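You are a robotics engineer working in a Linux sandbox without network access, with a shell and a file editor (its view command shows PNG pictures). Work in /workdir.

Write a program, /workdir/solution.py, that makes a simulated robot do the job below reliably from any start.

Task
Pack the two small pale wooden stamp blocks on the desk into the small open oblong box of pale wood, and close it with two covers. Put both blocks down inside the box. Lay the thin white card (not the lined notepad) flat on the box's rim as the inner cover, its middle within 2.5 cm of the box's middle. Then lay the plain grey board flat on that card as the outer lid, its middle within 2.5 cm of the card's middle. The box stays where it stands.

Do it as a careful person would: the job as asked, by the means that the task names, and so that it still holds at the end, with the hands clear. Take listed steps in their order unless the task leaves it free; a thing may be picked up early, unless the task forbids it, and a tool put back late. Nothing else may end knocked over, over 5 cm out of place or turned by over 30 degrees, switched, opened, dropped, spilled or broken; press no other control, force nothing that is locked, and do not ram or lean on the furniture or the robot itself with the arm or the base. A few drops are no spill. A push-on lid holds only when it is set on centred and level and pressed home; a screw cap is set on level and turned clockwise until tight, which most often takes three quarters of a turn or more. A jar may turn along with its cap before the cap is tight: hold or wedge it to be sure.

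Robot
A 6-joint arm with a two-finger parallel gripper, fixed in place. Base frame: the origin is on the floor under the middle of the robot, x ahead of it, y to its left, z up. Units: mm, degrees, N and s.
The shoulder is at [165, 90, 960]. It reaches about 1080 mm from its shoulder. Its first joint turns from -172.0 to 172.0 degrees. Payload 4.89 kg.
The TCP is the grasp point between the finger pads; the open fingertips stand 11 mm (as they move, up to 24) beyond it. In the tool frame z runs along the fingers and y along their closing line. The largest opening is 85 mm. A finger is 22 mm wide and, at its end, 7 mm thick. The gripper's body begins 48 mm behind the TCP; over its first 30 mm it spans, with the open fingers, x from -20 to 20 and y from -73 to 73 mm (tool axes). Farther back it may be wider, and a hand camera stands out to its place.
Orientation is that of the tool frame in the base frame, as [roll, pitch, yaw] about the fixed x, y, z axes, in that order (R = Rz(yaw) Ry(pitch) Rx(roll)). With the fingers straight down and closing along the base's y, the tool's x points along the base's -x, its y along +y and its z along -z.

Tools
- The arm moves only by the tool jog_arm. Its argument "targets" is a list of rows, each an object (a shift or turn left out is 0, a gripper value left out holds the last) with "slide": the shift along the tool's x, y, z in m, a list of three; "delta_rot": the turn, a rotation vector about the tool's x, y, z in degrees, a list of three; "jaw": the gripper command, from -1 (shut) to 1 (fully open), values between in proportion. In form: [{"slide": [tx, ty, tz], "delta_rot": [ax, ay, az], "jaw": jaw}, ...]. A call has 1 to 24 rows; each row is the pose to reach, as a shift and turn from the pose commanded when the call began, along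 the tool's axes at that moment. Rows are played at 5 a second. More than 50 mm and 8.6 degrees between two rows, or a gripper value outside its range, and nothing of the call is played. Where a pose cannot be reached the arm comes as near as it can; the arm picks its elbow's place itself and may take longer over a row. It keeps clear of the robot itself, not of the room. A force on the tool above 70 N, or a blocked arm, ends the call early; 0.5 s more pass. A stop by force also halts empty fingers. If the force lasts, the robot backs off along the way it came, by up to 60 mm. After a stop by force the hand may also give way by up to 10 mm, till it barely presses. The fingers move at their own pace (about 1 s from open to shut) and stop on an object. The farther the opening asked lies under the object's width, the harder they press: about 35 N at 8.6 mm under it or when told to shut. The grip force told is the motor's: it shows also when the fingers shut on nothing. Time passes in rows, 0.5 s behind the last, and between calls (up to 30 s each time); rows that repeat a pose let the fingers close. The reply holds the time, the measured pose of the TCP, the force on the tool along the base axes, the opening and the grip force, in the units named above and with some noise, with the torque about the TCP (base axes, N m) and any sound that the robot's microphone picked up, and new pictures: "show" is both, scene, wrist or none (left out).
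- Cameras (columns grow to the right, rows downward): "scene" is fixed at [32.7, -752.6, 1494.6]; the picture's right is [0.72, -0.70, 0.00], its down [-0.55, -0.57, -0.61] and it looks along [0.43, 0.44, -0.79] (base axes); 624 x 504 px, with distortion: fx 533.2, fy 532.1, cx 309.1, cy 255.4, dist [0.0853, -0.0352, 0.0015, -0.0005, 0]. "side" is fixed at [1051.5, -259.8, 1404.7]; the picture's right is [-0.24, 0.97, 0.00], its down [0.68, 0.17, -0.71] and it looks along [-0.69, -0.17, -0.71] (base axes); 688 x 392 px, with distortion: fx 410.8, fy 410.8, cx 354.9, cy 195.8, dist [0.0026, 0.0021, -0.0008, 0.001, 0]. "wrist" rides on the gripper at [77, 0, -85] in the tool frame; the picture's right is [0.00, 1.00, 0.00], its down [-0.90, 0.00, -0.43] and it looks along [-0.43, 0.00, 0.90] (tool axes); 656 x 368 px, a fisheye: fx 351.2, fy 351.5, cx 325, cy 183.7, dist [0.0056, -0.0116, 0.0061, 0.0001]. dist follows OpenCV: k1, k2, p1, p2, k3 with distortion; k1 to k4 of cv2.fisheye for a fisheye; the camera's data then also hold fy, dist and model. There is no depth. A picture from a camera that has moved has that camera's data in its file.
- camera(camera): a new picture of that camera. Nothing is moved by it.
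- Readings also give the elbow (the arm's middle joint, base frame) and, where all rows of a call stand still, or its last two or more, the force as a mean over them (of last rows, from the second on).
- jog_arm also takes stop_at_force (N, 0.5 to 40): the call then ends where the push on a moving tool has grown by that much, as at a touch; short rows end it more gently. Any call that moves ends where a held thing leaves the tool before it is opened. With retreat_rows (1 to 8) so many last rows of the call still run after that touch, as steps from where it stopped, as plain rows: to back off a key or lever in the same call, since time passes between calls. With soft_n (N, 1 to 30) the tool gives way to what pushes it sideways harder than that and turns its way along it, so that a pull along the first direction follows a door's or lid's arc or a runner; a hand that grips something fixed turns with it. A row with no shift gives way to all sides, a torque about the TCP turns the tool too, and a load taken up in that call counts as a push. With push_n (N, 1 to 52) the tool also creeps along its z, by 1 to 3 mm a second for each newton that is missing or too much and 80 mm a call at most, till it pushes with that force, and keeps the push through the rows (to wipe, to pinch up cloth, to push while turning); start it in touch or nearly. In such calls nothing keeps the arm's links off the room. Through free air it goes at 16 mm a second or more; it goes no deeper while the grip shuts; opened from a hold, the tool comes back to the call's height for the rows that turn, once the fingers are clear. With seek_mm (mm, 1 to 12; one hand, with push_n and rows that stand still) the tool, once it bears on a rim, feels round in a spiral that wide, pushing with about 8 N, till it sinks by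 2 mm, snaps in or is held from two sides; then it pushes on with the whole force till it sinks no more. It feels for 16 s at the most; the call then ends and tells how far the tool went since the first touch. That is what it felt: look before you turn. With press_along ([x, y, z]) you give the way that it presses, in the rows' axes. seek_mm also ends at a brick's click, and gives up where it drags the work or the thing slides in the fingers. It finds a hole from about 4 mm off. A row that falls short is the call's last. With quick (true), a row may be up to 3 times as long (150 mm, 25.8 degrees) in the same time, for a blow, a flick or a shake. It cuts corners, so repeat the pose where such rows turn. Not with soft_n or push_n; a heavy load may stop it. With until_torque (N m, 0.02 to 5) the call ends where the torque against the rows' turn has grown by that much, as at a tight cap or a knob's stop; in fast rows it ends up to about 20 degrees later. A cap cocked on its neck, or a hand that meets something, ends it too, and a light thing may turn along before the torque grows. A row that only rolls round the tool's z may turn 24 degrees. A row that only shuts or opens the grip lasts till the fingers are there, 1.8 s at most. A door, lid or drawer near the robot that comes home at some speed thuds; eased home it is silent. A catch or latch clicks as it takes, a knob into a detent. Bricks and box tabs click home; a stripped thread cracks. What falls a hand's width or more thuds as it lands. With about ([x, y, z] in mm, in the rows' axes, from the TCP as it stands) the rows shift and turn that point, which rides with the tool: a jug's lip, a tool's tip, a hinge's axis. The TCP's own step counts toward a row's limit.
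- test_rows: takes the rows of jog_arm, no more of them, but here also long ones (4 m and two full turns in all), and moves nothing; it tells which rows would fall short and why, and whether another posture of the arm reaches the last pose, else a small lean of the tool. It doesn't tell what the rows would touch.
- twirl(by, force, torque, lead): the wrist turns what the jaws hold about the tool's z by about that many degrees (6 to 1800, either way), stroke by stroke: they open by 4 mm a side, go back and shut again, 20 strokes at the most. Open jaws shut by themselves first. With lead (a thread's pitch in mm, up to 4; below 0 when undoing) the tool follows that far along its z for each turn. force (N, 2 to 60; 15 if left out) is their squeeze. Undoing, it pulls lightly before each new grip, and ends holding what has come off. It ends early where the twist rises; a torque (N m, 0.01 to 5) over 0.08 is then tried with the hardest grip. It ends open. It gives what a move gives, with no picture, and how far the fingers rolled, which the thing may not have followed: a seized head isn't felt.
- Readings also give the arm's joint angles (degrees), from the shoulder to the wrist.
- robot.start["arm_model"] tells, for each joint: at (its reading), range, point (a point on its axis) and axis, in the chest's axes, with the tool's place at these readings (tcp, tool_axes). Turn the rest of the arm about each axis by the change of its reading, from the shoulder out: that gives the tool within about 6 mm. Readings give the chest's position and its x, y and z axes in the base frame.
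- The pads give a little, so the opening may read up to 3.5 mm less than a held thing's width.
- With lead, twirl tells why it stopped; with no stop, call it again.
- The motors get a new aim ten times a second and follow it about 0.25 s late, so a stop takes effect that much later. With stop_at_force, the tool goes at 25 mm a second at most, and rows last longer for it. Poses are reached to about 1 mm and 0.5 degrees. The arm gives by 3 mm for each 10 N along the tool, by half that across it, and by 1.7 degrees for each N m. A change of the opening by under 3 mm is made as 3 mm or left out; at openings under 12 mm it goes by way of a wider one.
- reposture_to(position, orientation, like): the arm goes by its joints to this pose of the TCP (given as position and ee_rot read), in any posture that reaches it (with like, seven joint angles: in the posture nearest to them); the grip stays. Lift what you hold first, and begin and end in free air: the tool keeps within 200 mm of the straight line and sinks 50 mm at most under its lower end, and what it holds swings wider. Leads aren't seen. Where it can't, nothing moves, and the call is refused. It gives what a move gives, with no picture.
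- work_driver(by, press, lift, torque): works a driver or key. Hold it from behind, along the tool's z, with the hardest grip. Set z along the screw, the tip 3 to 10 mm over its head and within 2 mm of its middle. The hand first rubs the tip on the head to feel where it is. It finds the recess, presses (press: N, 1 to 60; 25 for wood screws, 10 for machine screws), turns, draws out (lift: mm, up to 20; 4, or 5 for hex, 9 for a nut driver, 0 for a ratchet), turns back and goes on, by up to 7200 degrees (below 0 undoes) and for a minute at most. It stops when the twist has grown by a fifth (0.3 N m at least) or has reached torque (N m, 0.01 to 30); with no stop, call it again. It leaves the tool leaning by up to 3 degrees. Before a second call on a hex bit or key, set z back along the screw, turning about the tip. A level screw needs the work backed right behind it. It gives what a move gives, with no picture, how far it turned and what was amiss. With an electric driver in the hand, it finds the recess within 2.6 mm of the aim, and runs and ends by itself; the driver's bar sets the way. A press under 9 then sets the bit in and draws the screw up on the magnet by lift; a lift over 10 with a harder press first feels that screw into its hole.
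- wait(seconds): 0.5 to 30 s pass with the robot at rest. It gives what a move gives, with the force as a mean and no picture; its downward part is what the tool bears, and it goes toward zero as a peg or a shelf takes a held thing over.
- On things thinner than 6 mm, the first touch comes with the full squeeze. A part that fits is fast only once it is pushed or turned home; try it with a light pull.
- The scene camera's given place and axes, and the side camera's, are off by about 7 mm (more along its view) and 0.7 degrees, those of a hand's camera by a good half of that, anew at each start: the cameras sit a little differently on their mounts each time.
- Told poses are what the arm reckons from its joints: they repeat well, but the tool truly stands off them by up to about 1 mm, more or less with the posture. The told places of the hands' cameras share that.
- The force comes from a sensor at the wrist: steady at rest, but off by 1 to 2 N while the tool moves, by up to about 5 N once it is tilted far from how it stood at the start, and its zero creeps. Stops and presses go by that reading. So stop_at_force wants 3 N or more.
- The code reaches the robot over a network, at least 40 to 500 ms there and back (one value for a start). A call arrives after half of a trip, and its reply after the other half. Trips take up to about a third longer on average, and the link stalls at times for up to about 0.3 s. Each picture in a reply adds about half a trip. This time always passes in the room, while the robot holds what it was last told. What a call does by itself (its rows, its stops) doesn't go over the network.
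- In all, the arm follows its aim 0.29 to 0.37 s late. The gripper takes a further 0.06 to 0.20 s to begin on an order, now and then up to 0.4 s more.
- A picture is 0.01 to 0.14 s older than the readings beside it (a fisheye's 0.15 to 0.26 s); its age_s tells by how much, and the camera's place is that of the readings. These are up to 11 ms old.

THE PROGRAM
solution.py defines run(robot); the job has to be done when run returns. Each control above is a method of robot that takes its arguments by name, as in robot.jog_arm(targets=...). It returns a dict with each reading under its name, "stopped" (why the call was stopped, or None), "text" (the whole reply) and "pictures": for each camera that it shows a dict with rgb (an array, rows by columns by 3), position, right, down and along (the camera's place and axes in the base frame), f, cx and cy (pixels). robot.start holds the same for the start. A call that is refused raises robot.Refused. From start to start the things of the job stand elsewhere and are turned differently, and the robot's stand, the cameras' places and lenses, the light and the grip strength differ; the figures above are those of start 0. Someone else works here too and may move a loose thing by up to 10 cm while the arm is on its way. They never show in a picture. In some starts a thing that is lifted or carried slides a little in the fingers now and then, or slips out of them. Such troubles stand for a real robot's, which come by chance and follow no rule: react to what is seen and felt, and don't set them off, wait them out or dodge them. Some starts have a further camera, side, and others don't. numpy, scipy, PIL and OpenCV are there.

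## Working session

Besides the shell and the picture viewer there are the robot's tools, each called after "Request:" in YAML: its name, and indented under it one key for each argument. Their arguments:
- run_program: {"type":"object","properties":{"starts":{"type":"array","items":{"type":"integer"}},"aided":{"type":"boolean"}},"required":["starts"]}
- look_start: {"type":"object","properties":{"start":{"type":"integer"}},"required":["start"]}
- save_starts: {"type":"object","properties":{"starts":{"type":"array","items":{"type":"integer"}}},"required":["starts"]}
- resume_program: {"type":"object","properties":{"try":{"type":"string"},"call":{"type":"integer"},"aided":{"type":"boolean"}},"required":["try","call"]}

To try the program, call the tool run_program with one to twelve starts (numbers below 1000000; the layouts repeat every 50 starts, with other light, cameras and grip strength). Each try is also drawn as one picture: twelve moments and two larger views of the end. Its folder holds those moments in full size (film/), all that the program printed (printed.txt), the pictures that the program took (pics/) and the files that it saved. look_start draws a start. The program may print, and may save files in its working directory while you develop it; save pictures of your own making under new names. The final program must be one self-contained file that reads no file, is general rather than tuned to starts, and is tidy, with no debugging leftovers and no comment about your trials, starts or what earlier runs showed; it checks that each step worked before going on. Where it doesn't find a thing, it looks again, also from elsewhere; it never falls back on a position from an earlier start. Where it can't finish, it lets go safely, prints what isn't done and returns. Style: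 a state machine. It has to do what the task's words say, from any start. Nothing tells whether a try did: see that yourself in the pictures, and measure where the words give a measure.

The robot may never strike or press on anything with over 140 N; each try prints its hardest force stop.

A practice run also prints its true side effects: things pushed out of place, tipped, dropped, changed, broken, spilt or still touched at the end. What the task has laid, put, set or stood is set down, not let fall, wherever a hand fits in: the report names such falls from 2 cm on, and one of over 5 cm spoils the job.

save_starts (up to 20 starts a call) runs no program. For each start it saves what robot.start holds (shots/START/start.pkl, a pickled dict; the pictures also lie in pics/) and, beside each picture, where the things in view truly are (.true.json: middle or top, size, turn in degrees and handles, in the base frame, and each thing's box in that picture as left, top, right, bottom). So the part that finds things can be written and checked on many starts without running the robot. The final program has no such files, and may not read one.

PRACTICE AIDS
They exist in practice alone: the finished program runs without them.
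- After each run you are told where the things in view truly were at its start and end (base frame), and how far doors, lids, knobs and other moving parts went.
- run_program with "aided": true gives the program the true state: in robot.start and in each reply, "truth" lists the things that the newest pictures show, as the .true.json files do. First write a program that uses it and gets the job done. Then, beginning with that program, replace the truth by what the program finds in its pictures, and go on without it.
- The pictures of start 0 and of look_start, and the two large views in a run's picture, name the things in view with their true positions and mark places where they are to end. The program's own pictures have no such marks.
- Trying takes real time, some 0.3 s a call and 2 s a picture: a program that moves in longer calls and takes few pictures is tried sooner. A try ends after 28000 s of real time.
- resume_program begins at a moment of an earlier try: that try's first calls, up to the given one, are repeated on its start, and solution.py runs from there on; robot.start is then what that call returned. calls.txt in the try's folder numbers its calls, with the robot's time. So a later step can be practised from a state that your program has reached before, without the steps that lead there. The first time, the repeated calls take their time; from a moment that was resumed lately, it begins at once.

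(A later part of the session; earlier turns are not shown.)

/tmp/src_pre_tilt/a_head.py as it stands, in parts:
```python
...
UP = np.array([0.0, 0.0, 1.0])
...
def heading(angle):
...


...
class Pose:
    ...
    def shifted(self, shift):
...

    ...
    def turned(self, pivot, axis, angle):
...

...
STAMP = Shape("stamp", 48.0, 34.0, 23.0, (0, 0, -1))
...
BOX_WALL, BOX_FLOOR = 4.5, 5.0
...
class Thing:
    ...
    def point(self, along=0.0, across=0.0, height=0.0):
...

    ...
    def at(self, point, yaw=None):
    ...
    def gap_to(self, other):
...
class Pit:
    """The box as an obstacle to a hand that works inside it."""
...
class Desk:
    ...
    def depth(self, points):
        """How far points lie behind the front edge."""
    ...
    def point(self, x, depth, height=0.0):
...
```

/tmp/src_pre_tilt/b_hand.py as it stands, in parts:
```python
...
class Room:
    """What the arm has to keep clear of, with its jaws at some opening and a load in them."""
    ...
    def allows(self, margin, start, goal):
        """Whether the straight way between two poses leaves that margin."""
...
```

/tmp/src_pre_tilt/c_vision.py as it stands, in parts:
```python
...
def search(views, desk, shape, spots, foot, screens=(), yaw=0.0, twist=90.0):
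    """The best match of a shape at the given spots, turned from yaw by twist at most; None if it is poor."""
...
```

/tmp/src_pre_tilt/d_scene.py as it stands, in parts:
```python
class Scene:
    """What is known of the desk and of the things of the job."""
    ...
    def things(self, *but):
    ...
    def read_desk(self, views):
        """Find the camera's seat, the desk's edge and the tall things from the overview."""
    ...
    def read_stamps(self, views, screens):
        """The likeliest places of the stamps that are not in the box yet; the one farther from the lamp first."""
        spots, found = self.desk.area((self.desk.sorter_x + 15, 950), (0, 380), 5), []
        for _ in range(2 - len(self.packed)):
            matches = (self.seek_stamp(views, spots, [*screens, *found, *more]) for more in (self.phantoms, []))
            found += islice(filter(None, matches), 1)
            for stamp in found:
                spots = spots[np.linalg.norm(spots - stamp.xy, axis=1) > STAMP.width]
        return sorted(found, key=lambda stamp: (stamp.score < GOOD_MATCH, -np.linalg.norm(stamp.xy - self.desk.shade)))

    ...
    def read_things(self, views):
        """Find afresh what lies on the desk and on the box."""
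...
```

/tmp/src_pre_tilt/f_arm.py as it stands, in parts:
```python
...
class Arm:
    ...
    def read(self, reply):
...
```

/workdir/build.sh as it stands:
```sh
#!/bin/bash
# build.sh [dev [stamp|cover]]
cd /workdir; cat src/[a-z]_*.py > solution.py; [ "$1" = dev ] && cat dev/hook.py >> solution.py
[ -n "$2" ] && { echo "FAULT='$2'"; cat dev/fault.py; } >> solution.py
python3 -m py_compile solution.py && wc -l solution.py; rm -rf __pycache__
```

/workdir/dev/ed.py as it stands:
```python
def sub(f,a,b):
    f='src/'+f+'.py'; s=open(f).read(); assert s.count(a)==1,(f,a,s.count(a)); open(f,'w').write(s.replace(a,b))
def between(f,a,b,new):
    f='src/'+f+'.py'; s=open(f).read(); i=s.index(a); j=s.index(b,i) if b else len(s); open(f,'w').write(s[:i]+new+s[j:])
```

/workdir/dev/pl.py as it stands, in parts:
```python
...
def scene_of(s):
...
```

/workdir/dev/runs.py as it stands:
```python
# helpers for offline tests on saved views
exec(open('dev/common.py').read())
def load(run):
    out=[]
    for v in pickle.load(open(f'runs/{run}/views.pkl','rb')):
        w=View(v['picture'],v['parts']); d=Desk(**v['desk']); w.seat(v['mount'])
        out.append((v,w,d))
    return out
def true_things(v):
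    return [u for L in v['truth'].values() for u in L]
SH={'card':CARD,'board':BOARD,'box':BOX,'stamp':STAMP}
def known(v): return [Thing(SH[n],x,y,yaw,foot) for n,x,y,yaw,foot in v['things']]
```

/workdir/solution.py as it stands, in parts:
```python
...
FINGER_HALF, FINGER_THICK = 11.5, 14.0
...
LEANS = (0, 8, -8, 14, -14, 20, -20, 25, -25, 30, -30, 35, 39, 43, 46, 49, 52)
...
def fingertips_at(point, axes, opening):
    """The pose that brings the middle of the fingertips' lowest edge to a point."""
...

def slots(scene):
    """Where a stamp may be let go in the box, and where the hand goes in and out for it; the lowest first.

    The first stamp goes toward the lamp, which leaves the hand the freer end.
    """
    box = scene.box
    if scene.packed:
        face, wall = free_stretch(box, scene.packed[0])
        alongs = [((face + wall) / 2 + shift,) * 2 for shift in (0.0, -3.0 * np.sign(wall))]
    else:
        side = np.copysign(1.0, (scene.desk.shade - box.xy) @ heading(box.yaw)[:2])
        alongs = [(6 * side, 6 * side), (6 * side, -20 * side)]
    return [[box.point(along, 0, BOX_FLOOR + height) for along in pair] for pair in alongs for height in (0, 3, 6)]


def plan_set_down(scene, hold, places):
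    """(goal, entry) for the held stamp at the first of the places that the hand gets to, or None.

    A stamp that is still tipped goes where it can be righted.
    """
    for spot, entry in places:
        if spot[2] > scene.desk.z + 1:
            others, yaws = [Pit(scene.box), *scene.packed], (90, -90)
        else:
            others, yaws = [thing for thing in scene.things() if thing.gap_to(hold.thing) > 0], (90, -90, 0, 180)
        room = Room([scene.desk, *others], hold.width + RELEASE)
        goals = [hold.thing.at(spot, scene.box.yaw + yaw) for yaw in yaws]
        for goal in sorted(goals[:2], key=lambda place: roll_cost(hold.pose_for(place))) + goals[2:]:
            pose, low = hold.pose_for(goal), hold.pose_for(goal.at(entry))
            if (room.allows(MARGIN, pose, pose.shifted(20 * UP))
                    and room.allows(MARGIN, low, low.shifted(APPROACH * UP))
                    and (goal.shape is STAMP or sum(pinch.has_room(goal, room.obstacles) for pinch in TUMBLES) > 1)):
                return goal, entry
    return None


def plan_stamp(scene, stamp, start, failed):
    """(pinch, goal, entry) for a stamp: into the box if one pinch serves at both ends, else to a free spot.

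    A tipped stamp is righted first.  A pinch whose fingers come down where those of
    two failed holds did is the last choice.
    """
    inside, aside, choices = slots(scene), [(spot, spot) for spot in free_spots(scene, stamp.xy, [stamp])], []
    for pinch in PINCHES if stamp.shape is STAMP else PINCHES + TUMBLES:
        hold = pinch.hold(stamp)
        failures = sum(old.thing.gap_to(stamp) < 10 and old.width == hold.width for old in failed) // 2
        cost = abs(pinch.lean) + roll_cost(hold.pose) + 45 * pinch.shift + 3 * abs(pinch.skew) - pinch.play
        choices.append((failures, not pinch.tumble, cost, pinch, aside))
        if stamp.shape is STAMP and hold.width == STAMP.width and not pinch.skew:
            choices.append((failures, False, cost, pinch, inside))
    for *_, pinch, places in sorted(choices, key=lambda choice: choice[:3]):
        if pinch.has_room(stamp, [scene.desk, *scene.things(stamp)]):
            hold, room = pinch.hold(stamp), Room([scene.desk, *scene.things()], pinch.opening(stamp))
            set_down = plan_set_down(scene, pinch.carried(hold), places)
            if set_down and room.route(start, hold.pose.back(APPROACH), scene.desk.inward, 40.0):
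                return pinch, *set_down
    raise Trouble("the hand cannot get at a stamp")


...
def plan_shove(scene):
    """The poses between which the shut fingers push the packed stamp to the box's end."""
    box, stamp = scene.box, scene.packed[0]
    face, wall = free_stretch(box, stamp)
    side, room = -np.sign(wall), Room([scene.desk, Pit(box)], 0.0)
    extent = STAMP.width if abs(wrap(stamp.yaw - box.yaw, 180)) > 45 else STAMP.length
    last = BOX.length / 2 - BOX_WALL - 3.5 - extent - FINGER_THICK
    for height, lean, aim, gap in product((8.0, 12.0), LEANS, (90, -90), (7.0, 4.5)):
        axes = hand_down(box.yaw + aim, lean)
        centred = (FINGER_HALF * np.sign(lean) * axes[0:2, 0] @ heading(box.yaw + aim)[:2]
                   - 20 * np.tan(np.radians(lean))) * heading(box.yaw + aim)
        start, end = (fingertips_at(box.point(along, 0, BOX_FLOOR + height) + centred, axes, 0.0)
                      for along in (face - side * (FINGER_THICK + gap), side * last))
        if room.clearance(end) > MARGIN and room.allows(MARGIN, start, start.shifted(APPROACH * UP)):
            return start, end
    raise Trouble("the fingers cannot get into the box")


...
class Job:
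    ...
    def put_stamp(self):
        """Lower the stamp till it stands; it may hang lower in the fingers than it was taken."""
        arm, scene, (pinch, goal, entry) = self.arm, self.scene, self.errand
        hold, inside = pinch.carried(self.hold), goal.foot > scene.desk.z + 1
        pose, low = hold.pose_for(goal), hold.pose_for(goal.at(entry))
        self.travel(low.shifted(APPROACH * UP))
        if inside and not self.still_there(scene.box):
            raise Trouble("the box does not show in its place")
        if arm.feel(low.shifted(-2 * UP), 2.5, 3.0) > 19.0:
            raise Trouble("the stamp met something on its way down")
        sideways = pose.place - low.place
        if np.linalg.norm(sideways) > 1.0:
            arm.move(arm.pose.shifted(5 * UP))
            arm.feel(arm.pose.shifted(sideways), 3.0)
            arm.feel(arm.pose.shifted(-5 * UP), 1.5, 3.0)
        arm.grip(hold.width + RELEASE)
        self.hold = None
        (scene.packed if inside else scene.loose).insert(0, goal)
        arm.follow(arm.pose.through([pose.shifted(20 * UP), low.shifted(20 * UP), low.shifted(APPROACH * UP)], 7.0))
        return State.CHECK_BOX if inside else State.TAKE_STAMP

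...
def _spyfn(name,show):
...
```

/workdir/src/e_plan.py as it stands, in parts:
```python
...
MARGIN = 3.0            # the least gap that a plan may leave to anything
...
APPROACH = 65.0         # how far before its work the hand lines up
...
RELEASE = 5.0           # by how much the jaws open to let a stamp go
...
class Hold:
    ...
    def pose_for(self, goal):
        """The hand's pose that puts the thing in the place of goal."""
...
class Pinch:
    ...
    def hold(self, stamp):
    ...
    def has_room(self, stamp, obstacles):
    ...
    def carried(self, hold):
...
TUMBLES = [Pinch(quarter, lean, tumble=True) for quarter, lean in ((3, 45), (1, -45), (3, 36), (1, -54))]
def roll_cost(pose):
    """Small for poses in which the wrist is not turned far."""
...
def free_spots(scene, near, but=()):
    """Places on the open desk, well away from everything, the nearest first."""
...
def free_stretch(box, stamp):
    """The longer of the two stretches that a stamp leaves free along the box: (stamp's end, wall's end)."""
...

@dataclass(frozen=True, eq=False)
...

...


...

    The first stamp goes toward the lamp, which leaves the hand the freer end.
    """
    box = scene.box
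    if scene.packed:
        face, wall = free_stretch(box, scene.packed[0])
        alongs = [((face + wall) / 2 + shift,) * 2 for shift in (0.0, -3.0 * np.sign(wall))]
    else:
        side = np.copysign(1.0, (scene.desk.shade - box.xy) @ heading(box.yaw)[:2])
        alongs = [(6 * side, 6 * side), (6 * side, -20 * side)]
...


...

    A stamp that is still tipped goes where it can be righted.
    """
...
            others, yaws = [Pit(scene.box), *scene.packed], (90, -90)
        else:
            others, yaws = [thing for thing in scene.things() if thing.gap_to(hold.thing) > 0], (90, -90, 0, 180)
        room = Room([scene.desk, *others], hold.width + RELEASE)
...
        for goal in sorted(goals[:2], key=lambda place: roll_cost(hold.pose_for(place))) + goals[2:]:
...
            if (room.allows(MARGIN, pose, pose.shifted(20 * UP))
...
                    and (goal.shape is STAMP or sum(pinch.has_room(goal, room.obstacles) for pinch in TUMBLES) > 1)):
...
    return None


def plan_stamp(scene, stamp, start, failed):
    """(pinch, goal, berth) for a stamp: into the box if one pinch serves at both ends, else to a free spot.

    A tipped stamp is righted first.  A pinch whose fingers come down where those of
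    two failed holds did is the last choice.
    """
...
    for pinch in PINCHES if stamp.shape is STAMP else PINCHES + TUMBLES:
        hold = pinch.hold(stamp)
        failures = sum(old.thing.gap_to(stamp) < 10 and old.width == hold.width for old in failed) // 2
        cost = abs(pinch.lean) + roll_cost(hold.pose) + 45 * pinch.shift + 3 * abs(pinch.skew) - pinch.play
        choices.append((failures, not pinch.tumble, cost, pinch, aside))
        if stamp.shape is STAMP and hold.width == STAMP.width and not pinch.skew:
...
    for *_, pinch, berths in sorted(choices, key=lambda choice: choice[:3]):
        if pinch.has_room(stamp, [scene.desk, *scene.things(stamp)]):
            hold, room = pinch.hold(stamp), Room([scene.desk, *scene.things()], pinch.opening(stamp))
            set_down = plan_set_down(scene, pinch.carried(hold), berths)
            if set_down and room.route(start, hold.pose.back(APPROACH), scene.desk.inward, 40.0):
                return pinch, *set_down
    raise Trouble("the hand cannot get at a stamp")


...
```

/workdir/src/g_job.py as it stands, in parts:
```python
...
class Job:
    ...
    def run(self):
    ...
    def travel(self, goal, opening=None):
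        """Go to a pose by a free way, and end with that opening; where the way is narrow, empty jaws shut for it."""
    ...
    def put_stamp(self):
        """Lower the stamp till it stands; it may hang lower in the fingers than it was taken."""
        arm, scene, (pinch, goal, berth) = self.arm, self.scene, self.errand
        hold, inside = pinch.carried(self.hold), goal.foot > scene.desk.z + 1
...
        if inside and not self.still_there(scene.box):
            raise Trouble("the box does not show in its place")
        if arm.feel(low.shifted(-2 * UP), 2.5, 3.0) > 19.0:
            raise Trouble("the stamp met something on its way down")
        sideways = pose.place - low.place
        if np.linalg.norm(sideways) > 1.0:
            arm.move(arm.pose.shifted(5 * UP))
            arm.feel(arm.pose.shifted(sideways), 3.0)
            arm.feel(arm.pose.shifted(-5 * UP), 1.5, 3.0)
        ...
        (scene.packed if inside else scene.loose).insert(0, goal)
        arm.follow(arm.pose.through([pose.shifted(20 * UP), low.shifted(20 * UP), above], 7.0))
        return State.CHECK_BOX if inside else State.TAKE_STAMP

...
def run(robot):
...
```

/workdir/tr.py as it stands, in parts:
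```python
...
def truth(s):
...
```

```bash
cd /workdir && export OMP_NUM_THREADS=1; rm -rf /tmp/src_pre_tilt; cp -r src /tmp/src_pre_tilt; cat > /tmp/e7.py <<'EOF'
exec(open('dev/ed.py').read())
between('e_plan','def slots(scene):','def plan_stamp(','''@dataclass(frozen=True, eq=False)
class Berth:
    """Where a stamp is let go, where the hand comes down for that, and how far it is tilted up there."""
    spot: np.ndarray
    entry: np.ndarray
    tilt: float = 0.0

    def poses(self, hold, goal):
        """The hand's poses above the entry, down at the entry, and with the stamp in its place."""
        low = hold.pose_for(goal.at(self.entry))
        return low.turned(self.entry, heading(goal.yaw), self.tilt).shifted(APPROACH * UP), low, hold.pose_for(goal)


def slots(scene, tilts):
    """The berths in the box, the lowest first.

    The first stamp goes toward the lamp, which leaves the hand the freer end.
    """
    box = scene.box
    if scene.packed:
        face, wall = free_stretch(box, scene.packed[0])
        alongs = [((face + wall) / 2 + shift,) * 2 for shift in (0.0, -3.0 * np.sign(wall))]
    else:
        side = np.copysign(1.0, (scene.desk.shade - box.xy) @ heading(box.yaw)[:2])
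        alongs = [(6 * side, 6 * side), (6 * side, -20 * side)]
    return [Berth(*(box.point(along, 0, BOX_FLOOR + height) for along in pair), tilt)
            for pair, height, tilt in product(alongs, (0, 3, 6), tilts)]


def plan_set_down(scene, hold, berths):
    """(goal, berth) for the held stamp at the first of the berths that the hand gets to, or None.

    A stamp that is still tipped goes where it can be righted.
    """
    for berth in berths:
        if berth.spot[2] > scene.desk.z + 1:
            others, yaws = [Pit(scene.box), *scene.packed], (90, -90)
        else:
            others, yaws = [thing for thing in scene.things() if thing.gap_to(hold.thing) > 0], (90, -90, 0, 180)
        room = Room([scene.desk, *others], hold.width + RELEASE)
        goals = [hold.thing.at(berth.spot, scene.box.yaw + yaw) for yaw in yaws]
        for goal in sorted(goals[:2], key=lambda place: roll_cost(hold.pose_for(place))) + goals[2:]:
            above, low, pose = berth.poses(hold, goal)
            if (room.allows(MARGIN, pose, pose.shifted(20 * UP))
                    and all(room.allows(MARGIN, low.shifted(height * UP), above) for height in (0, 20))
                    and (goal.shape is STAMP or sum(pinch.has_room(goal, room.obstacles) for pinch in TUMBLES) > 1)):
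                return goal, berth
    return None


''')
sub('e_plan','"""(pinch, goal, entry) for a stamp','"""(pinch, goal, berth) for a stamp')
sub('e_plan','''    inside, aside, choices = slots(scene), [(spot, spot) for spot in free_spots(scene, stamp.xy, [stamp])], []
''','''    upright, tilted = slots(scene, [0]), slots(scene, [18, -18])
    aside, choices = [Berth(spot, spot) for spot in free_spots(scene, stamp.xy, [stamp])], []
''')
sub('e_plan','''            choices.append((failures, False, cost, pinch, inside))
    for *_, pinch, places in''','''            choices += [(failures, False, cost, pinch, upright), (failures, False, cost + 100, pinch, tilted)]
    for *_, pinch, berths in''')
sub('e_plan','pinch.carried(hold), places)','pinch.carried(hold), berths)')
sub('g_job','(pinch, goal, entry) = self.arm','(pinch, goal, berth) = self.arm')
sub('g_job','''        pose, low = hold.pose_for(goal), hold.pose_for(goal.at(entry))
        self.travel(low.shifted(APPROACH * UP))
''','''        above, low, pose = berth.poses(hold, goal)
        self.travel(above)
''')
sub('g_job','low.shifted(20 * UP), low.shifted(APPROACH * UP)], 7.0))','low.shifted(20 * UP), above], 7.0))')
EOF
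python3 /tmp/e7.py
sed -i "s/r=plan_set_down(S,h,slots(S))/r=plan_set_down(S,h,slots(S,[0])+slots(S,eval(os.environ.get('TILT','[18,-18]'))))/; s/ys=range(160,-31,-10)/ys=range(int(os.environ.get('Y',160)),-31,-10)/" dev/bx.py
for T in '[12,-12]' '[18,-18]' '[25,-25]'; do echo $T; TILT=$T Y=40 timeout 180 python3 dev/bx.py '[(100,-745)]' | cut -c1-16; done
```

```text
[12,-12]
desk 100 -745
  40 ....o..    
  30 ......s    
  20 .....o     
  10 .....s     
   0 .....1     
 -10 .....1     
 -20 ....s1     
 -30 ....s11    
[18,-18]
desk 100 -745
  40 ....o..    
  30 ......s    
  20 .....o     
  10 .....s     
   0 .....1     
 -10 .....1     
 -20 ....s1     
 -30 ....s11    
[25,-25]
desk 100 -745
  40 ....o..    
  30 ......s    
  20 .....o     
  10 .....s     
   0 .....1     
 -10 .....1     
 -20 ....s1     
 -30 ....s11    
```

```bash
cd /workdir && export OMP_NUM_THREADS=1; cat > /tmp/e8.py <<'EOF'
exec(open('dev/ed.py').read())
sub('e_plan','''    for height, lean, aim, gap in product((8.0, 12.0), LEANS, (90, -90), (7.0, 4.5)):
''','''    for tilt, height, lean, aim, gap in product((0, -9 * side), (8.0, 12.0), LEANS, (90, -90), (7.0, 4.5)):
''')
sub('e_plan','''        start, end = (fingertips_at(box.point(along, 0, BOX_FLOOR + height) + centred, axes, 0.0)
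                      for along in (face - side * (FINGER_THICK + gap), side * last))
''','''        spots = (box.point(along, 0, BOX_FLOOR + height) + centred
                 for along in (face - side * (FINGER_THICK + gap), side * last))
        start, end = (fingertips_at(spot, axes, 0.0).turned(spot, heading(box.yaw + 90), tilt) for spot in spots)
''')
EOF
python3 /tmp/e8.py; Y=40 timeout 180 python3 dev/bx.py '[(100,-745),(50,-795),(150,-695)]' | cut -c1-16
./build.sh dev; sed -i 's/product((0, -9 \* side), (8.0/product((-9 * side, 0), (8.0/; s/(failures, False, cost + 100, pinch, tilted)/(failures, False, cost - 100, pinch, tilted)/' solution.py; grep -c 'cost - 100\|-9 \* side, 0' solution.py
cat >> solution.py <<'EOF'
_spyfn('plan_stamp',lambda r:('TILT',r[2].tilt))
_spyfn('plan_shove',lambda r:r[0].axes[:,2].round(2))
EOF
```

```text
desk 100 -745
  40 ....o..    
  30 .......    
  20 .....o     
  10 ......     
   0 .....1     
 -10 .....1     
 -20 .....1     
 -30 .....11    
desk 50 -795
  40 ....o..    
  30 .......    
  20 .....o     
  10 ......     
   0 .....1     
 -10 .....1     
 -20 .....1     
 -30 .....11    
desk 150 -695
  40 ....o..    
  30 .......    
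  20 .....o     
  10 ......     
   0 .....1     
 -10 .....1     
 -20 .....1     
 -30 .....11    
1888 solution.py
2
```

Request:
run_program:
  starts: [100,101,122,121]
  aided: true

```text
start 100: the program ran to its end; ended at 342 s after 127 calls; force stops 0; side effects: none; picture: runs/024_start100/film.png
truly, at the start (base frame, mm): wooden stamp middle [421.0, -585.0, 746.0], turned 69.0 degrees; wooden box middle [729.0, -439.0, 760.0], turned 5.0 degrees; wooden stamp middle [602.0, -519.0, 746.0], turned -82.0 degrees; insert card middle [580.0, -427.0, 735.0], turned 0.0 degrees; cane desk top top [150.0, -695.0, 735.0], turned 0.0 degrees; cover board middle [296.0, -533.0, 737.0], turned 0.0 degrees
truly, at the end (base frame, mm): wooden stamp middle [692.0, -442.0, 751.0], turned 99.0 degrees; wooden box middle [729.0, -439.0, 760.0], turned 5.0 degrees; wooden stamp middle [750.0, -437.0, 751.0], turned -85.0 degrees; insert card middle [727.0, -434.0, 785.0], turned 5.0 degrees; cane desk top top [150.0, -695.0, 735.0], turned 0.0 degrees; cover board middle [726.0, -431.0, 788.0], turned 9.0 degrees
truly, parts that move: desk lamp shade turns from 0 (shut) to 50 (open) degrees: -0 at the start, -0 to -0 on the way, -0 at the end; desk lamp button slides from 0 (shut) to 2 (open) mm: -0 at the start, -0 to -0 on the way, -0 at the end; keyboard delete key slides from 0 (shut) to 2 (open) mm: -0 at the start, -0 to -0 on the way, -0 at the end; keyboard dash key slides from 0 (shut) to 2 (open) mm: -0 at the start, -0 to -0 on the way, -0 at the end; keyboard zero key slides from 0 (shut) to 2 (open) mm: -0 at the start, -0 to -0 on the way, -0 at the end; keyboard enter key slides from 0 (shut) to 2 (open) mm: -0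 at the start, -0 to -0 on the way, -0 at the end; keyboard p key slides from 0 (shut) to 2 (open) mm: -0 at the start, -0 to -0 on the way, -0 at the end; keyboard nine key slides from 0 (shut) to 2 (open) mm: -0 at the start, -0 to -0 on the way, -0 at the end
Done.
MD CB TS PS CB MR CB TS PS CB SC SC TC LC CC SC SC TC LC CC | t 341 calls 127 pics 27 real 510

start 101: the program ran to its end; ended at 363 s after 133 calls; force stops 0; side effects: none; picture: runs/024_start101/film.png
truly, at the start (base frame, mm): wooden stamp middle [311.0, -586.0, 746.0], turned -11.0 degrees; wooden box middle [738.0, -441.0, 760.0], turned 5.0 degrees; wooden stamp middle [200.0, -543.0, 746.0], turned -1.0 degrees; insert card middle [403.0, -480.0, 735.0], turned 0.0 degrees; cover board middle [218.0, -432.0, 737.0], turned 0.0 degrees; desk lamp shade middle [636.0, -594.0, 923.0], turned to -0.0 degrees (shut 0.0, open 50.0)
truly, at the end (base frame, mm): wooden stamp middle [753.0, -439.0, 751.0], turned -85.0 degrees; wooden box middle [733.0, -442.0, 760.0], turned 5.0 degrees; wooden stamp middle [697.0, -444.0, 751.0], turned -86.0 degrees; insert card middle [734.0, -435.0, 785.0], turned 5.0 degrees; cover board middle [735.0, -429.0, 788.0], turned 9.0 degrees; desk lamp shade middle [636.0, -594.0, 923.0], turned to -0.0 degrees (shut 0.0, open 50.0)
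truly, parts that move: desk lamp shade turns from 0 (shut) to 50 (open) degrees: -0 at the start, -0 to -0 on the way, -0 at the end; desk lamp button slides from 0 (shut) to 2 (open) mm: -0 at the start, -0 to -0 on the way, -0 at the end; keyboard delete key slides from 0 (shut) to 2 (open) mm: -0 at the start, -0 to -0 on the way, -0 at the end; keyboard zero key slides from 0 (shut) to 2 (open) mm: -0 at the start, -0 to -0 on the way, -0 at the end; keyboard nine key slides from 0 (shut) to 2 (open) mm: -0 at the start, -0 to -0 on the way, -0 at the end; keyboard dash key slides from 0 (shut) to 2 (open) mm: -0 at the start, -0 to -0 on the way, -0 at the end; keyboard eight key slides from 0 (shut) to 2 (open) mm: -0 at the start, -0 to -0 on the way, -0 at the end; keyboard p key slides from 0 (shut) to 2 (open) mm: -0 at the start, -0 to -0 on the way, -0 at the end
Done.
MD CB TS PS CB MR CB MR CB TS PS CB SC SC TC LC CC SC SC TC LC CC | t 363 calls 133 pics 28 real 542

start 122: the program ran to its end; ended at 690 s after 240 calls; force stops 0; side effects: none; picture: runs/024_start122/film.png
truly, at the start (base frame, mm): wooden stamp middle [557.0, -811.0, 746.0], turned -125.0 degrees; wooden box middle [561.0, -571.0, 760.0], turned 5.0 degrees; wooden stamp middle [413.0, -430.0, 746.0], turned 52.0 degrees; insert card middle [523.0, -428.0, 735.0], turned 0.0 degrees; cane desk top top [100.0, -695.0, 735.0], turned 0.0 degrees; cover board middle [162.0, -490.0, 737.0], turned 0.0 degrees; desk lamp shade middle [686.0, -594.0, 923.0], turned to -0.0 degrees (shut 0.0, open 50.0); desk lamp button middle [736.0, -611.0, 767.0], slid to -0.0 (shut 0.0, open 2.0)
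truly, at the end (base frame, mm): wooden stamp middle [548.0, -574.0, 751.0], turned 94.0 degrees; wooden box middle [569.0, -570.0, 760.0], turned 5.0 degrees; wooden stamp middle [603.0, -567.0, 751.0], turned -84.0 degrees; insert card middle [569.0, -564.0, 785.0], turned 5.0 degrees; cane desk top top [100.0, -695.0, 735.0], turned 0.0 degrees; cover board middle [569.0, -558.0, 788.0], turned 5.0 degrees; desk lamp shade middle [692.0, -584.0, 923.0], turned to -0.0 degrees (shut 0.0, open 50.0)
truly, parts that move: desk lamp shade turns from 0 (shut) to 50 (open) degrees: -0 at the start, -0 to -0 on the way, -0 at the end; desk lamp button slides from 0 (shut) to 2 (open) mm: -0 at the start, -0 to -0 on the way, -0 at the end; keyboard delete key slides from 0 (shut) to 2 (open) mm: -0 at the start, -0 to -0 on the way, -0 at the end; keyboard zero key slides from 0 (shut) to 2 (open) mm: -0 at the start, -0 to -0 on the way, -0 at the end; keyboard dash key slides from 0 (shut) to 2 (open) mm: -0 at the start, -0 to -0 on the way, -0 at the end; keyboard nine key slides from 0 (shut) to 2 (open) mm: -0 at the start, -0 to -0 on the way, -0 at the end; keyboard p key slides from 0 (shut) to 2 (open) mm: -0 at the start, -0 to -0 on the way, -0 at the end; keyboard eight key slides from 0 (shut) to 2 (open) mm: -0 at the start, -0 to -0 on the way, -0 at the end
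TAKE_STAMP: the stamp is not where it was
TAKE_STAMP: the stamp is not where it was
TAKE_STAMP: there is no place from which to see the stamp
TAKE_STAMP: the stamp is not where it was
Done.
MD CB TS PS CB MR CB MR CB TS R S CB TS R S CB TS R S CB TS R S CB TS PS TS PS CB SC SC TC LC CC SC SC SC TC LC CC | t 690 calls 240 pics 66 real 1054

start 121: the program ran to its end; ended at 387 s after 154 calls; force stops 0; side effects: none; picture: runs/024_start121/film.png
truly, at the start (base frame, mm): wooden stamp middle [298.0, -707.0, 746.0], turned -54.0 degrees; wooden box middle [521.0, -643.0, 760.0], turned 5.0 degrees; wooden stamp middle [336.0, -645.0, 746.0], turned -8.0 degrees; insert card middle [457.0, -520.0, 735.0], turned 0.0 degrees; cane desk top top [50.0, -795.0, 735.0], turned 0.0 degrees; cover board middle [52.0, -568.0, 737.0], turned 0.0 degrees; file folder middle [-82.0, -644.0, 987.0], turned -3.0 degrees; file folder middle [-98.0, -649.0, 984.0], turned -3.0 degrees; spiral notebook middle [-114.0, -653.0, 977.0], turned -3.0 degrees; journal middle [-146.0, -659.0, 962.0], turned -3.0 degrees; planner middle [-172.0, -657.0, 959.0], turned -3.0 degrees; book middle [-220.0, -670.0, 944.0], turned -3.0 degrees; file folder middle [-245.0, -638.0, 987.0], turned -3.0 degrees; pen box middle [-138.0, -828.0, 835.0], turned -52.0 degrees; acrylic file sorter middle [-215.0, -635.0, 862.0], turned -3.0 degrees; padded envelope middle [-260.0, -638.0, 984.0], turned -3.0 degrees
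truly, at the end (base frame, mm): wooden stamp middle [565.0, -639.0, 751.0], turned -87.0 degrees; wooden box middle [528.0, -643.0, 760.0], turned 5.0 degrees; wooden stamp middle [507.0, -644.0, 751.0], turned 94.0 degrees; insert card middle [527.0, -636.0, 785.0], turned 5.0 degrees; cane desk top top [50.0, -795.0, 735.0], turned 0.0 degrees; cover board middle [528.0, -632.0, 788.0], turned 5.0 degrees; desk lamp shade middle [637.0, -693.0, 923.0], turned to -0.0 degrees (shut 0.0, open 50.0)
truly, parts that move: desk lamp shade turns from 0 (shut) to 50 (open) degrees: -0 at the start, -0 to -0 on the way, -0 at the end; keyboard delete key slides from 0 (shut) to 2 (open) mm: -0 at the start, -0 to -0 on the way, -0 at the end; keyboard zero key slides from 0 (shut) to 2 (open) mm: -0 at the start, -0 to -0 on the way, -0 at the end; keyboard dash key slides from 0 (shut) to 2 (open) mm: -0 at the start, -0 to -0 on the way, -0 at the end; desk lamp button slides from 0 (shut) to 2 (open) mm: -0 at the start, -0 to -0 on the way, -0 at the end; keyboard enter key slides from 0 (shut) to 2 (open) mm: -0 at the start, -0 to -0 on the way, -0 at the end; keyboard p key slides from 0 (shut) to 2 (open) mm: -0 at the start, -0 to -0 on the way, -0 at the end; keyboard nine key slides from 0 (shut) to 2 (open) mm: -0 at the start, -0 to -0 on the way, -0 at the end
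Done.
MD CB TS PS CB MR CB MR CB TS PS CB SC SC TC LC CC SC SC SC SC TC LC CC | t 386 calls 154 pics 32 real 576
```

```bash
cd /workdir; grep 'desk Desk' runs/024_start122/log.txt | cut -c1-250; sed -n '/== take_stamp/,/== survey/p' runs/024_start122/log.txt | grep -v '      |' | cut -c1-175 | head -84
```

```text
  desk Desk(z=735.0, edge_y=np.float64(-363.7659469045375), yaw=np.float64(0.020205387775363664), sorter_x=-6.0, shade=array([ 686.58040432, -596.02542505]), foot=array([ 760.08040432, -619.52542505])) [-0.5  2.7  4.8 -0.2  0.1 -0.2]
== take_stamp call 23 t 74.6
   #24 jog n7  t78 p[436.3, -453.2, 868.9] F[0.6, -0.2, 0.2] w84.8 q[-63, 22, 104, 127, 89, -18] 
   #25 camera
  recognise stamp stamp@(414,-431,735,y51) s0.99 e(1.0 -0.6 -0.9)
   plan_stamp Pinch(quarter=0, lean=-20, shift=0.0, skew=0, play=16, tumble=False)
   plan_stamp ('TILT', 18)
   #26 jog n2  t80 p[436.4, -453.2, 868.9] F[0.6, -0.4, 0.0] w50.0 q[-63, 22, 104, 127, 89, -18] 
   #27 jog n15  t84 p[396.9, -450.7, 830.5] F[0.3, 0.0, 0.4] w50.0 q[-74, 25, 106, 120, 73, 53] 
   #28 camera
  confirm stamp True
   #29 jog n2  t86 p[400.9, -447.0, 815.5] F[0.5, 0.6, 0.7] w50.0 q[-73, 27, 107, 122, 73, 53] 
   #30 jog n14 {'stop_at_force': 4.0} t89 p[411.1, -433.7, 769.0] F[0.2, 0.2, 0.1] w50.0 q[-72, 31, 109, 130, 73, 54] 
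   #31 jog n2  t91 p[411.1, -433.8, 769.1] F[0.3, 0.1, 0.0] w34.0 q[-72, 31, 109, 129, 73, 54] 
      truth wooden stamp ([413.0, -430.0, 747.0], 51.0, 0)
   #32 jog n10  t94 p[397.5, -473.7, 830.4] F[0.4, 0.6, -0.1] w34.0 q[-74, 28, 102, 118, 73, 52] 
== put_stamp call 32 t 93.5
   #33 jog n24  t99 p[488.3, -504.2, 836.6] F[0.4, -0.2, -0.1] w34.0 q[-65, 30, 106, 150, 79, -85] 
   #34 jog n13  t103 p[531.1, -569.5, 841.0] F[1.1, 0.0, 0.5] w34.0 q[-63, 37, 99, 162, 81, -153] 
   #35 camera
  confirm box True
   #36 jog n24 {'stop_at_force': 3.0} t109 p[539.1, -570.4, 784.5] F[0.6, -0.8, 0.3] w34.0 q[-58, 44, 92, 156, 97, -153] 
   #37 jog n5 {'stop_at_force': 3.0} t110 p[541.3, -569.0, 775.2] F[0.2, -0.3, -0.1] w34.0 q[-57, 45, 91, 154, 99, -153] 
   #38 jog n2  t112 p[541.0, -569.0, 779.9] F[0.5, -0.1, -0.1] w34.0 q[-57, 44, 91, 153, 99, -153] 
   #39 jog n10 {'stop_at_force': 4.0} t114 p[567.1, -566.9, 780.0] F[0.0, -1.0, 0.0] w34.0 q[-55, 46, 87, 151, 99, -151] 
   #40 jog n5 {'stop_at_force': 3.0} t116 p[567.3, -567.0, 774.9] F[0.4, -1.0, 0.1] w34.0 q[-55, 47, 87, 152, 99, -151] 
   #41 jog n2  t117 p[567.3, -567.0, 774.9] F[0.3, -1.0, 0.3] w38.8 q[-55, 47, 87, 152, 99, -151] 
   #42 jog n16  t121 p[531.0, -570.1, 841.1] F[1.0, -0.2, 0.3] w38.8 q[-63, 37, 99, 161, 82, -153] 
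== check_box call 42 t 121.4
   #43 jog n22  t127 p[546.7, -557.5, 919.1] F[0.2, -0.1, -0.2] w85.2 q[-59, 37, 72, 109, 90, -14] 
   #44 camera
  recognise box box@(561,-572,735,y5) s0.97 e(0.3 -0.9 -0.2)
  packed stamp@(569,-570,740,y95) s0.98 e(1.7 0.2 -0.2)
== make_room call 44 t 126.8
   plan_shove [ 0.16  0.01 -0.99]
   #45 jog n2  t130 p[546.7, -557.5, 919.2] F[0.0, -0.1, -0.4] w0.0 q[-59, 37, 72, 109, 90, -14] 
   #46 jog n9  t133 p[527.6, -574.7, 841.2] F[0.1, 0.4, 0.2] w0.0 q[-64, 40, 81, 125, 81, 20] 
   #47 jog n18 {'stop_at_force': 4.0} t137 p[527.1, -575.4, 775.9] F[0.1, 0.0, 0.4] w0.0 q[-64, 45, 83, 132, 81, 21] 
   #48 jog n17 {'stop_at_force': 4.0} t141 p[566.1, -570.8, 775.7] F[-0.3, 0.1, 0.1] w0.0 q[-61, 48, 78, 130, 81, 24] 
      truth wooden stamp ([597.0, -568.0, 751.0], -85.0, 0)
      truth wooden box ([567.0, -570.0, 760.0], 5.0, 0)
   #49 jog n5  t143 p[527.4, -575.0, 776.5] F[0.4, 0.0, 0.3] w0.0 q[-64, 45, 83, 132, 81, 21] 
   #50 jog n5  t145 p[527.3, -574.7, 841.0] F[-0.3, 0.0, -0.1] w0.0 q[-64, 40, 81, 125, 81, 21] 
== check_box call 50 t 145.0
   #51 jog n9  t149 p[546.6, -556.7, 919.4] F[0.0, -0.4, -0.5] w84.8 q[-59, 37, 72, 110, 89, -14] 
   #52 camera
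  recognise box box@(568,-571,735,y5) s0.99 e(0.5 -1.4 -0.1)
  packed stamp@(597,-567,740,y95) s1.00 e(0.3 0.6 -0.1)
== make_room call 52 t 148.7
   plan_shove [ 0.18 -0.49 -0.86]
   #53 jog n2  t152 p[546.6, -556.7, 919.4] F[0.0, -0.4, -0.3] w0.0 q[-59, 37, 72, 110, 89, -14] 
   #54 jog n11  t155 p[554.6, -571.9, 843.2] F[0.4, -1.0, 0.4] w0.0 q[-57, 39, 97, 167, 96, 28] 
   #55 jog n18 {'stop_at_force': 4.0} t159 p[555.6, -572.4, 778.9] F[0.5, -1.2, 0.7] w0.0 q[-57, 46, 96, 174, 96, 28] 
   #56 jog n8 {'stop_at_force': 4.0} t162 p[572.7, -570.6, 779.0] F[0.1, -0.4, 0.6] w0.0 q[-55, 47, 95, 173, 97, 29] 
      truth wooden stamp ([603.0, -567.0, 751.0], -84.0, 0)
      truth wooden box ([569.0, -570.0, 760.0], 5.0, 0)
   #57 jog n3  t163 p[555.0, -572.1, 778.5] F[0.4, -1.1, 0.7] w0.0 q[-57, 46, 97, 174, 96, 28] 
   #58 jog n5  t165 p[555.0, -572.0, 843.5] F[0.3, -0.8, 0.4] w0.0 q[-57, 39, 96, 167, 96, 28] 
== check_box call 58 t 164.9
   #59 jog n11  t169 p[552.6, -556.0, 919.7] F[0.7, 0.0, -0.1] w85.2 q[-58, 38, 71, 110, 89, -14] 
   #60 camera
  recognise box box@(570,-571,735,y5) s0.99 e(0.5 -1.5 -0.1)
  packed stamp@(604,-567,740,y95) s1.00 e(0.8 -0.0 -1.1)
== take_stamp call 60 t 169.2
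   #61 jog n10  t173 p[318.0, -405.6, 866.8] F[0.2, -0.1, -0.1] w85.2 q[-73, 10, 123, 133, 89, 16] 
   #62 camera
  recognise stamp None
   #63 jog n16  t178 p[349.5, -373.2, 868.0] F[-0.1, -0.3, -0.1] w85.2 q[-68, 9, 124, 133, 90, -69] 
   #64 camera
  recognise stamp None
   #65 jog n24  t184 p[311.0, -357.9, 868.1] F[0.2, -0.2, 0.2] w85.2 q[-72, 4, 129, 134, 90, 87] 
   #66 jog n11  t187 p[294.7, -350.6, 868.3] F[0.4, 0.0, -0.1] w85.2 q[-74, 2, 131, 134, 89, 150] 
   #67 camera
  recognise stamp None
!! Trouble('the stamp is not where it was')
== recover call 67 t 186.7
   #68 jog n2 {'stop_at_force': 15.0} t189 p[294.7, -350.6, 868.3] F[0.5, -0.5, -0.4] w85.2 q[-74, 2, 131, 134, 90, 150] 
== survey call 68 t 188.6
== take_stamp call 81 t 236.8
   #82 jog n10  t241 p[351.6, -400.3, 867.5] F[0.5, -0.8, -0.3] w85.2 q[-69, 12, 120, 132, 89, 20] 
   #83 camera
  recognise stamp None
   #84 jog n16  t246 p[382.4, -369.2, 867.7] F[-0.3, -0.4, 0.3] w85.2 q[-64, 11, 121, 133, 90, -64] 
   #85 camera
  recognise stamp None
```

```bash
cd /workdir && grep '^==\|^!!\|  things\|recognise stamp\|plan_\|MOVED' runs/024_start122/log.txt | sed -n '14,60p' | sed 's/box@.*card@[^ ]* s[0-9.]* e([^)]*)//' | cut -c1-170; python3 - <<'EOF'
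import re
for l in open('/workdir/runs/024_start122/log.txt'):
    m=re.search(r'F\[(.*?)\]',l)
    if m and max(abs(float(x)) for x in m.group(1).split(','))>2.4 and 'push_n' not in l or 'sound' in l or 'heard' in l: print(l[:170].rstrip())
EOF
```

```text
   plan_shove [ 0.18 -0.49 -0.86]
== check_box call 58 t 164.9
== take_stamp call 60 t 169.2
  recognise stamp None
  recognise stamp None
  recognise stamp None
!! Trouble('the stamp is not where it was')
== recover call 67 t 186.7
== survey call 68 t 188.6
  things  stamp@(351,-369,735,y-57) s0.57 e(-252.5 198.4 27.3) stamp@(604,-567,740,y95) s1.00 e(0.8 -0.0 -1.1)
== check_box call 79 t 206.7
== take_stamp call 81 t 236.8
  recognise stamp None
  recognise stamp None
  recognise stamp None
!! Trouble('the stamp is not where it was')
== recover call 88 t 254.8
== survey call 89 t 256.6
  things  stamp@(933,-650,735,y-54) s0.57 e(329.6 -83.4 30.3) stamp@(602,-567,740,y95) s0.99 e(-0.6 0.2 -1.1)
== check_box call 100 t 275.0
== take_stamp call 102 t 309.1
!! Trouble('there is no place from which to see the stamp')
== recover call 102 t 309.1
== survey call 103 t 311.2
  things  stamp@(872,-620,735,y-42) s0.54 e(269.1 -53.5 42.2) stamp@(604,-567,740,y95) s1.00 e(0.9 0.3 -1.0)
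== check_box call 114 t 327.5
== take_stamp call 116 t 361.4
  recognise stamp None
  recognise stamp None
  recognise stamp None
!! Trouble('the stamp is not where it was')
== recover call 122 t 371.2
== survey call 123 t 373.2
  things  stamp@(616,-736,735,y60) s0.55 e(58.6 75.5 4.7) stamp@(604,-565,740,y95) s0.99 e(0.8 1.7 -1.1)
== check_box call 134 t 390.9
== take_stamp call 136 t 421.8
  recognise stamp stamp@(555,-811,735,y54) s0.97 e(-1.9 -0.3 -1.0)
  recognise stamp stamp@(557,-813,735,y55) s0.97 e(0.4 -1.8 -0.4)
   plan_stamp Pinch(quarter=1, lean=14, shift=0.0, skew=0, play=16, tumble=False)
   plan_stamp ('TILT', 0.0)
== put_stamp call 148 t 450.1
== take_stamp call 153 t 465.6
  recognise stamp stamp@(420,-575,735,y94) s1.00 e(1.1 -1.6 0.4)
   plan_stamp Pinch(quarter=0, lean=-20, shift=0.0, skew=0, play=16, tumble=False)
   plan_stamp ('TILT', 18)
== put_stamp call 162 t 484.1
== check_box call 169 t 504.4
   #185 rep n0  t544 p[520.2, -233.3, 1000.3] F[0.8, -1.8, 2.9] w30.0 q[-24, 7, 127, 45, -130, -90]
   #188 jog n15  t551 p[477.5, -299.3, 736.1] F[0.3, -2.5, 2.4] w30.0 q[-26, 52, 118, 80, -154, -90]
   #189 jog n10 {'stop_at_force': 5.0} t554 p[477.0, -333.0, 736.4] F[0.1, -2.0, 2.8] w30.0 q[-30, 52, 117, 79, -149, -89]
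   #197 jog n11  t574 p[519.8, -233.4, 999.9] F[0.7, -2.4, 2.6] w30.0 q[-24, 7, 127, 45, -130, -89]
   #223 rep n0  t642 p[519.9, -233.3, 1000.4] F[0.8, -2.5, 2.8] w30.0 q[-24, 7, 127, 45, -130, -89]
   #233 jog n9  t669 p[559.3, -432.4, 805.1] F[-0.3, -2.7, 1.9] w46.4 q[-36, 45, 101, 48, -138, -83]
   #235 jog n10  t674 p[519.6, -233.7, 1000.9] F[0.5, -2.0, 2.6] w30.4 q[-24, 7, 127, 45, -130, -89]
```

View /workdir/runs/024_start122/film.png

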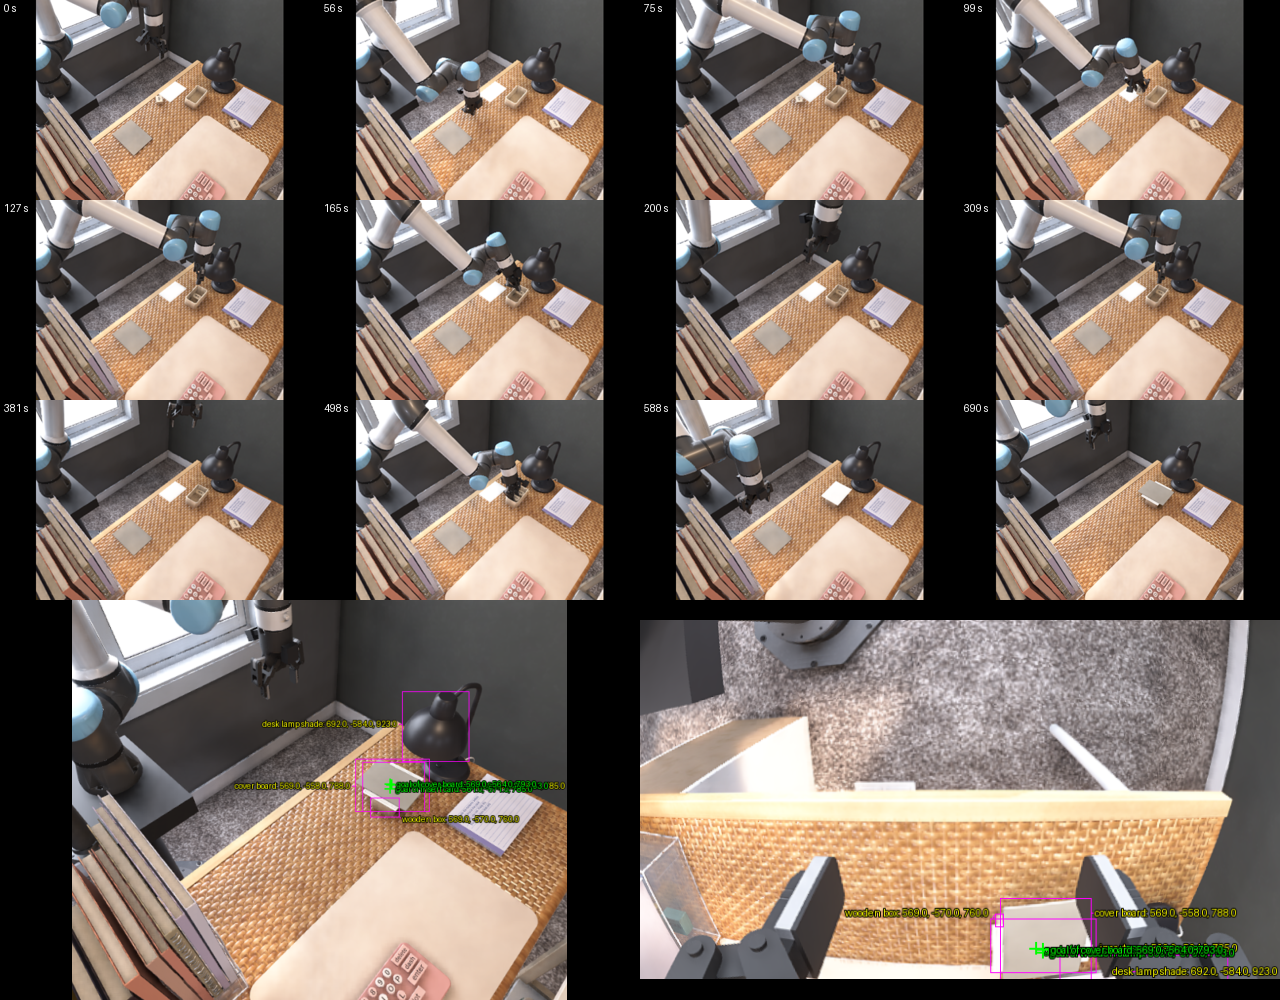

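```bash
cd /workdir && ls runs/024_start122 runs/024_start122/pics | head -22; head -5 runs/024_start122/calls.txt | cut -c1-200; cat > /tmp/d.py <<'EOF'
exec(open('/workdir/dev/pl.py').read().split('if __na'+'me__')[0])
L=[];C=[]
for s in range(40):
    S=scene_of(s); d=S.desk
    L+=[(d.depth(t.xy).round(),s,(t.xy-d.shade).round()) for t in S.loose]; C+=[(d.depth(t.xy).round(),s,t.shape.name) for t in S.lying.values()]
print(*sorted(L,key=lambda l:-l[0])[:8],sep='\n'); print(sorted(C)[-4:])
EOF
python3 /tmp/d.py; for r in 014_start22 018_start72; do grep '  things\|^!!' runs/$r/log.txt | sed 's/box@.*card@[^ ]* s[0-9.]* e([^)]*)//' | cut -c1-170; done
```

```text
runs/024_start122:
calls.txt
film
film.png
log.txt
pics
printed.txt
solution.py
views.pkl

runs/024_start122/pics:
000_scene.json
000_scene.png
000_side.json
000_side.png
000_wrist.json
000_wrist.png
005_wrist.json
005_wrist.png
007_wrist.json
007_wrist.png
010_wrist.json
1 2.0 s jog_arm
2 3.7 s jog_arm
3 7.3 s jog_arm
4 7.4 s camera
5 9.8 s jog_arm
(np.float64(450.0), 22, array([-129., -217.]))
(np.float64(435.0), 18, array([-128., -202.]))
(np.float64(267.0), 11, array([-474.,  -34.]))
(np.float64(249.0), 37, array([-152.,  -16.]))
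(np.float64(248.0), 17, array([-326.,  -15.]))
(np.float64(248.0), 36, array([-70., -15.]))
(np.float64(246.0), 21, array([-338.,  -13.]))
(np.float64(245.0), 18, array([-329.,  -12.]))
[(np.float64(196.0), 14, 'board'), (np.float64(201.0), 29, 'board'), (np.float64(212.0), 13, 'card'), (np.float64(223.0), 30, 'card')]
  things  stamp@(412,-429,735,y51) s0.93 e(-0.7 1.2 -1.3) (34.0,)stamp@(611,-735,735,y117) s0.67 e(54.2 75.8 62.3)
!! Trouble('the arm was stopped: stopped in row 8: the held thing left the tool; the commanded pose is now the measured one')
  things  stamp@(429,-477,735,y69) s0.91 e(-1.3 2.2 -3.4) (34.0,)stamp@(612,-730,735,y135) s0.64 e(54.7 80.8 80.2)
  things  stamp@(412,-428,735,y48) s0.95 e(-0.6 2.2 -4.3) stamp@(610,-734,735,y42) s0.55 e(53.1 77.0 -13.2)
!! Trouble('there is no room to set the stamp down')
  things  stamp@(412,-428,734,y48) s0.96 e(-0.6 2.2 -4.3) stamp@(612,-731,734,y39) s0.53 e(54.6 80.0 -16.2)
```

```bash
cd /workdir && export OMP_NUM_THREADS=1
sed -i 's/self.desk.area((self.desk.sorter_x + 15, 950), (0, 380), 5)/self.desk.area((self.desk.sorter_x + 15, 950), (0, 560), 5)/' src/d_scene.py
cat > dev/k1.py <<'EOF'
# first overview of many runs: are both stamps found?
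exec(open('dev/runs.py').read())
from multiprocessing import Pool
def one(run):
    V=load(run)[:4]; s=Scene(); W=[x[1] for x in V]; t0=time.time(); st=int(run.split('start')[1])%50
    try: s.read_desk(W); s.read_things(W)
    except Trouble as e: return run,False,str(e)
    T=truth(st); real=[u for u in T if u['name']=='wooden stamp']
    d=[min(np.hypot(u['centre'][0]-m.x,u['centre'][1]-m.y) for u in real) for m in s.loose]
    return run,len(d)==2 and max(d)<10,' '.join('%s(%.0f,d%.0f) s%.2f off%.0f'%('' if m.shape is STAMP else 'TIP',m.x,s.desk.depth(m.xy),m.score,e) for m,e in zip(s.loose,d))+' %.0fs'%(time.time()-t0),min(m.score for m in s.loose)
if __name__=='__main__':
    runs=sorted(os.path.basename(p) for p in glob.glob('runs/0[12]*_start*') if os.path.basename(p)[:3] in sys.argv[1].split(','))
    with Pool(2) as P:
        for r in P.imap(one,runs):
            if not r[1] or r[3]<.8 or int(r[0].split('start')[1])%50 in(18,22): print(*r[:3],flush=True)
    print(len(runs))
EOF
time timeout 560 python3 dev/k1.py 018,019,020,022,023,024
```

```text
018_start72 True (412,d67) s0.95 off2 (555,d448) s0.98 off3 25s
019_start61 False (420,d86) s0.98 off4 (41,d515) s0.74 off298 32s
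020_start68 True (357,d243) s0.99 off0 (558,d435) s1.00 off2 24s
real	9m20.010s
user	0m0.380s
sys	0m0.071s
```

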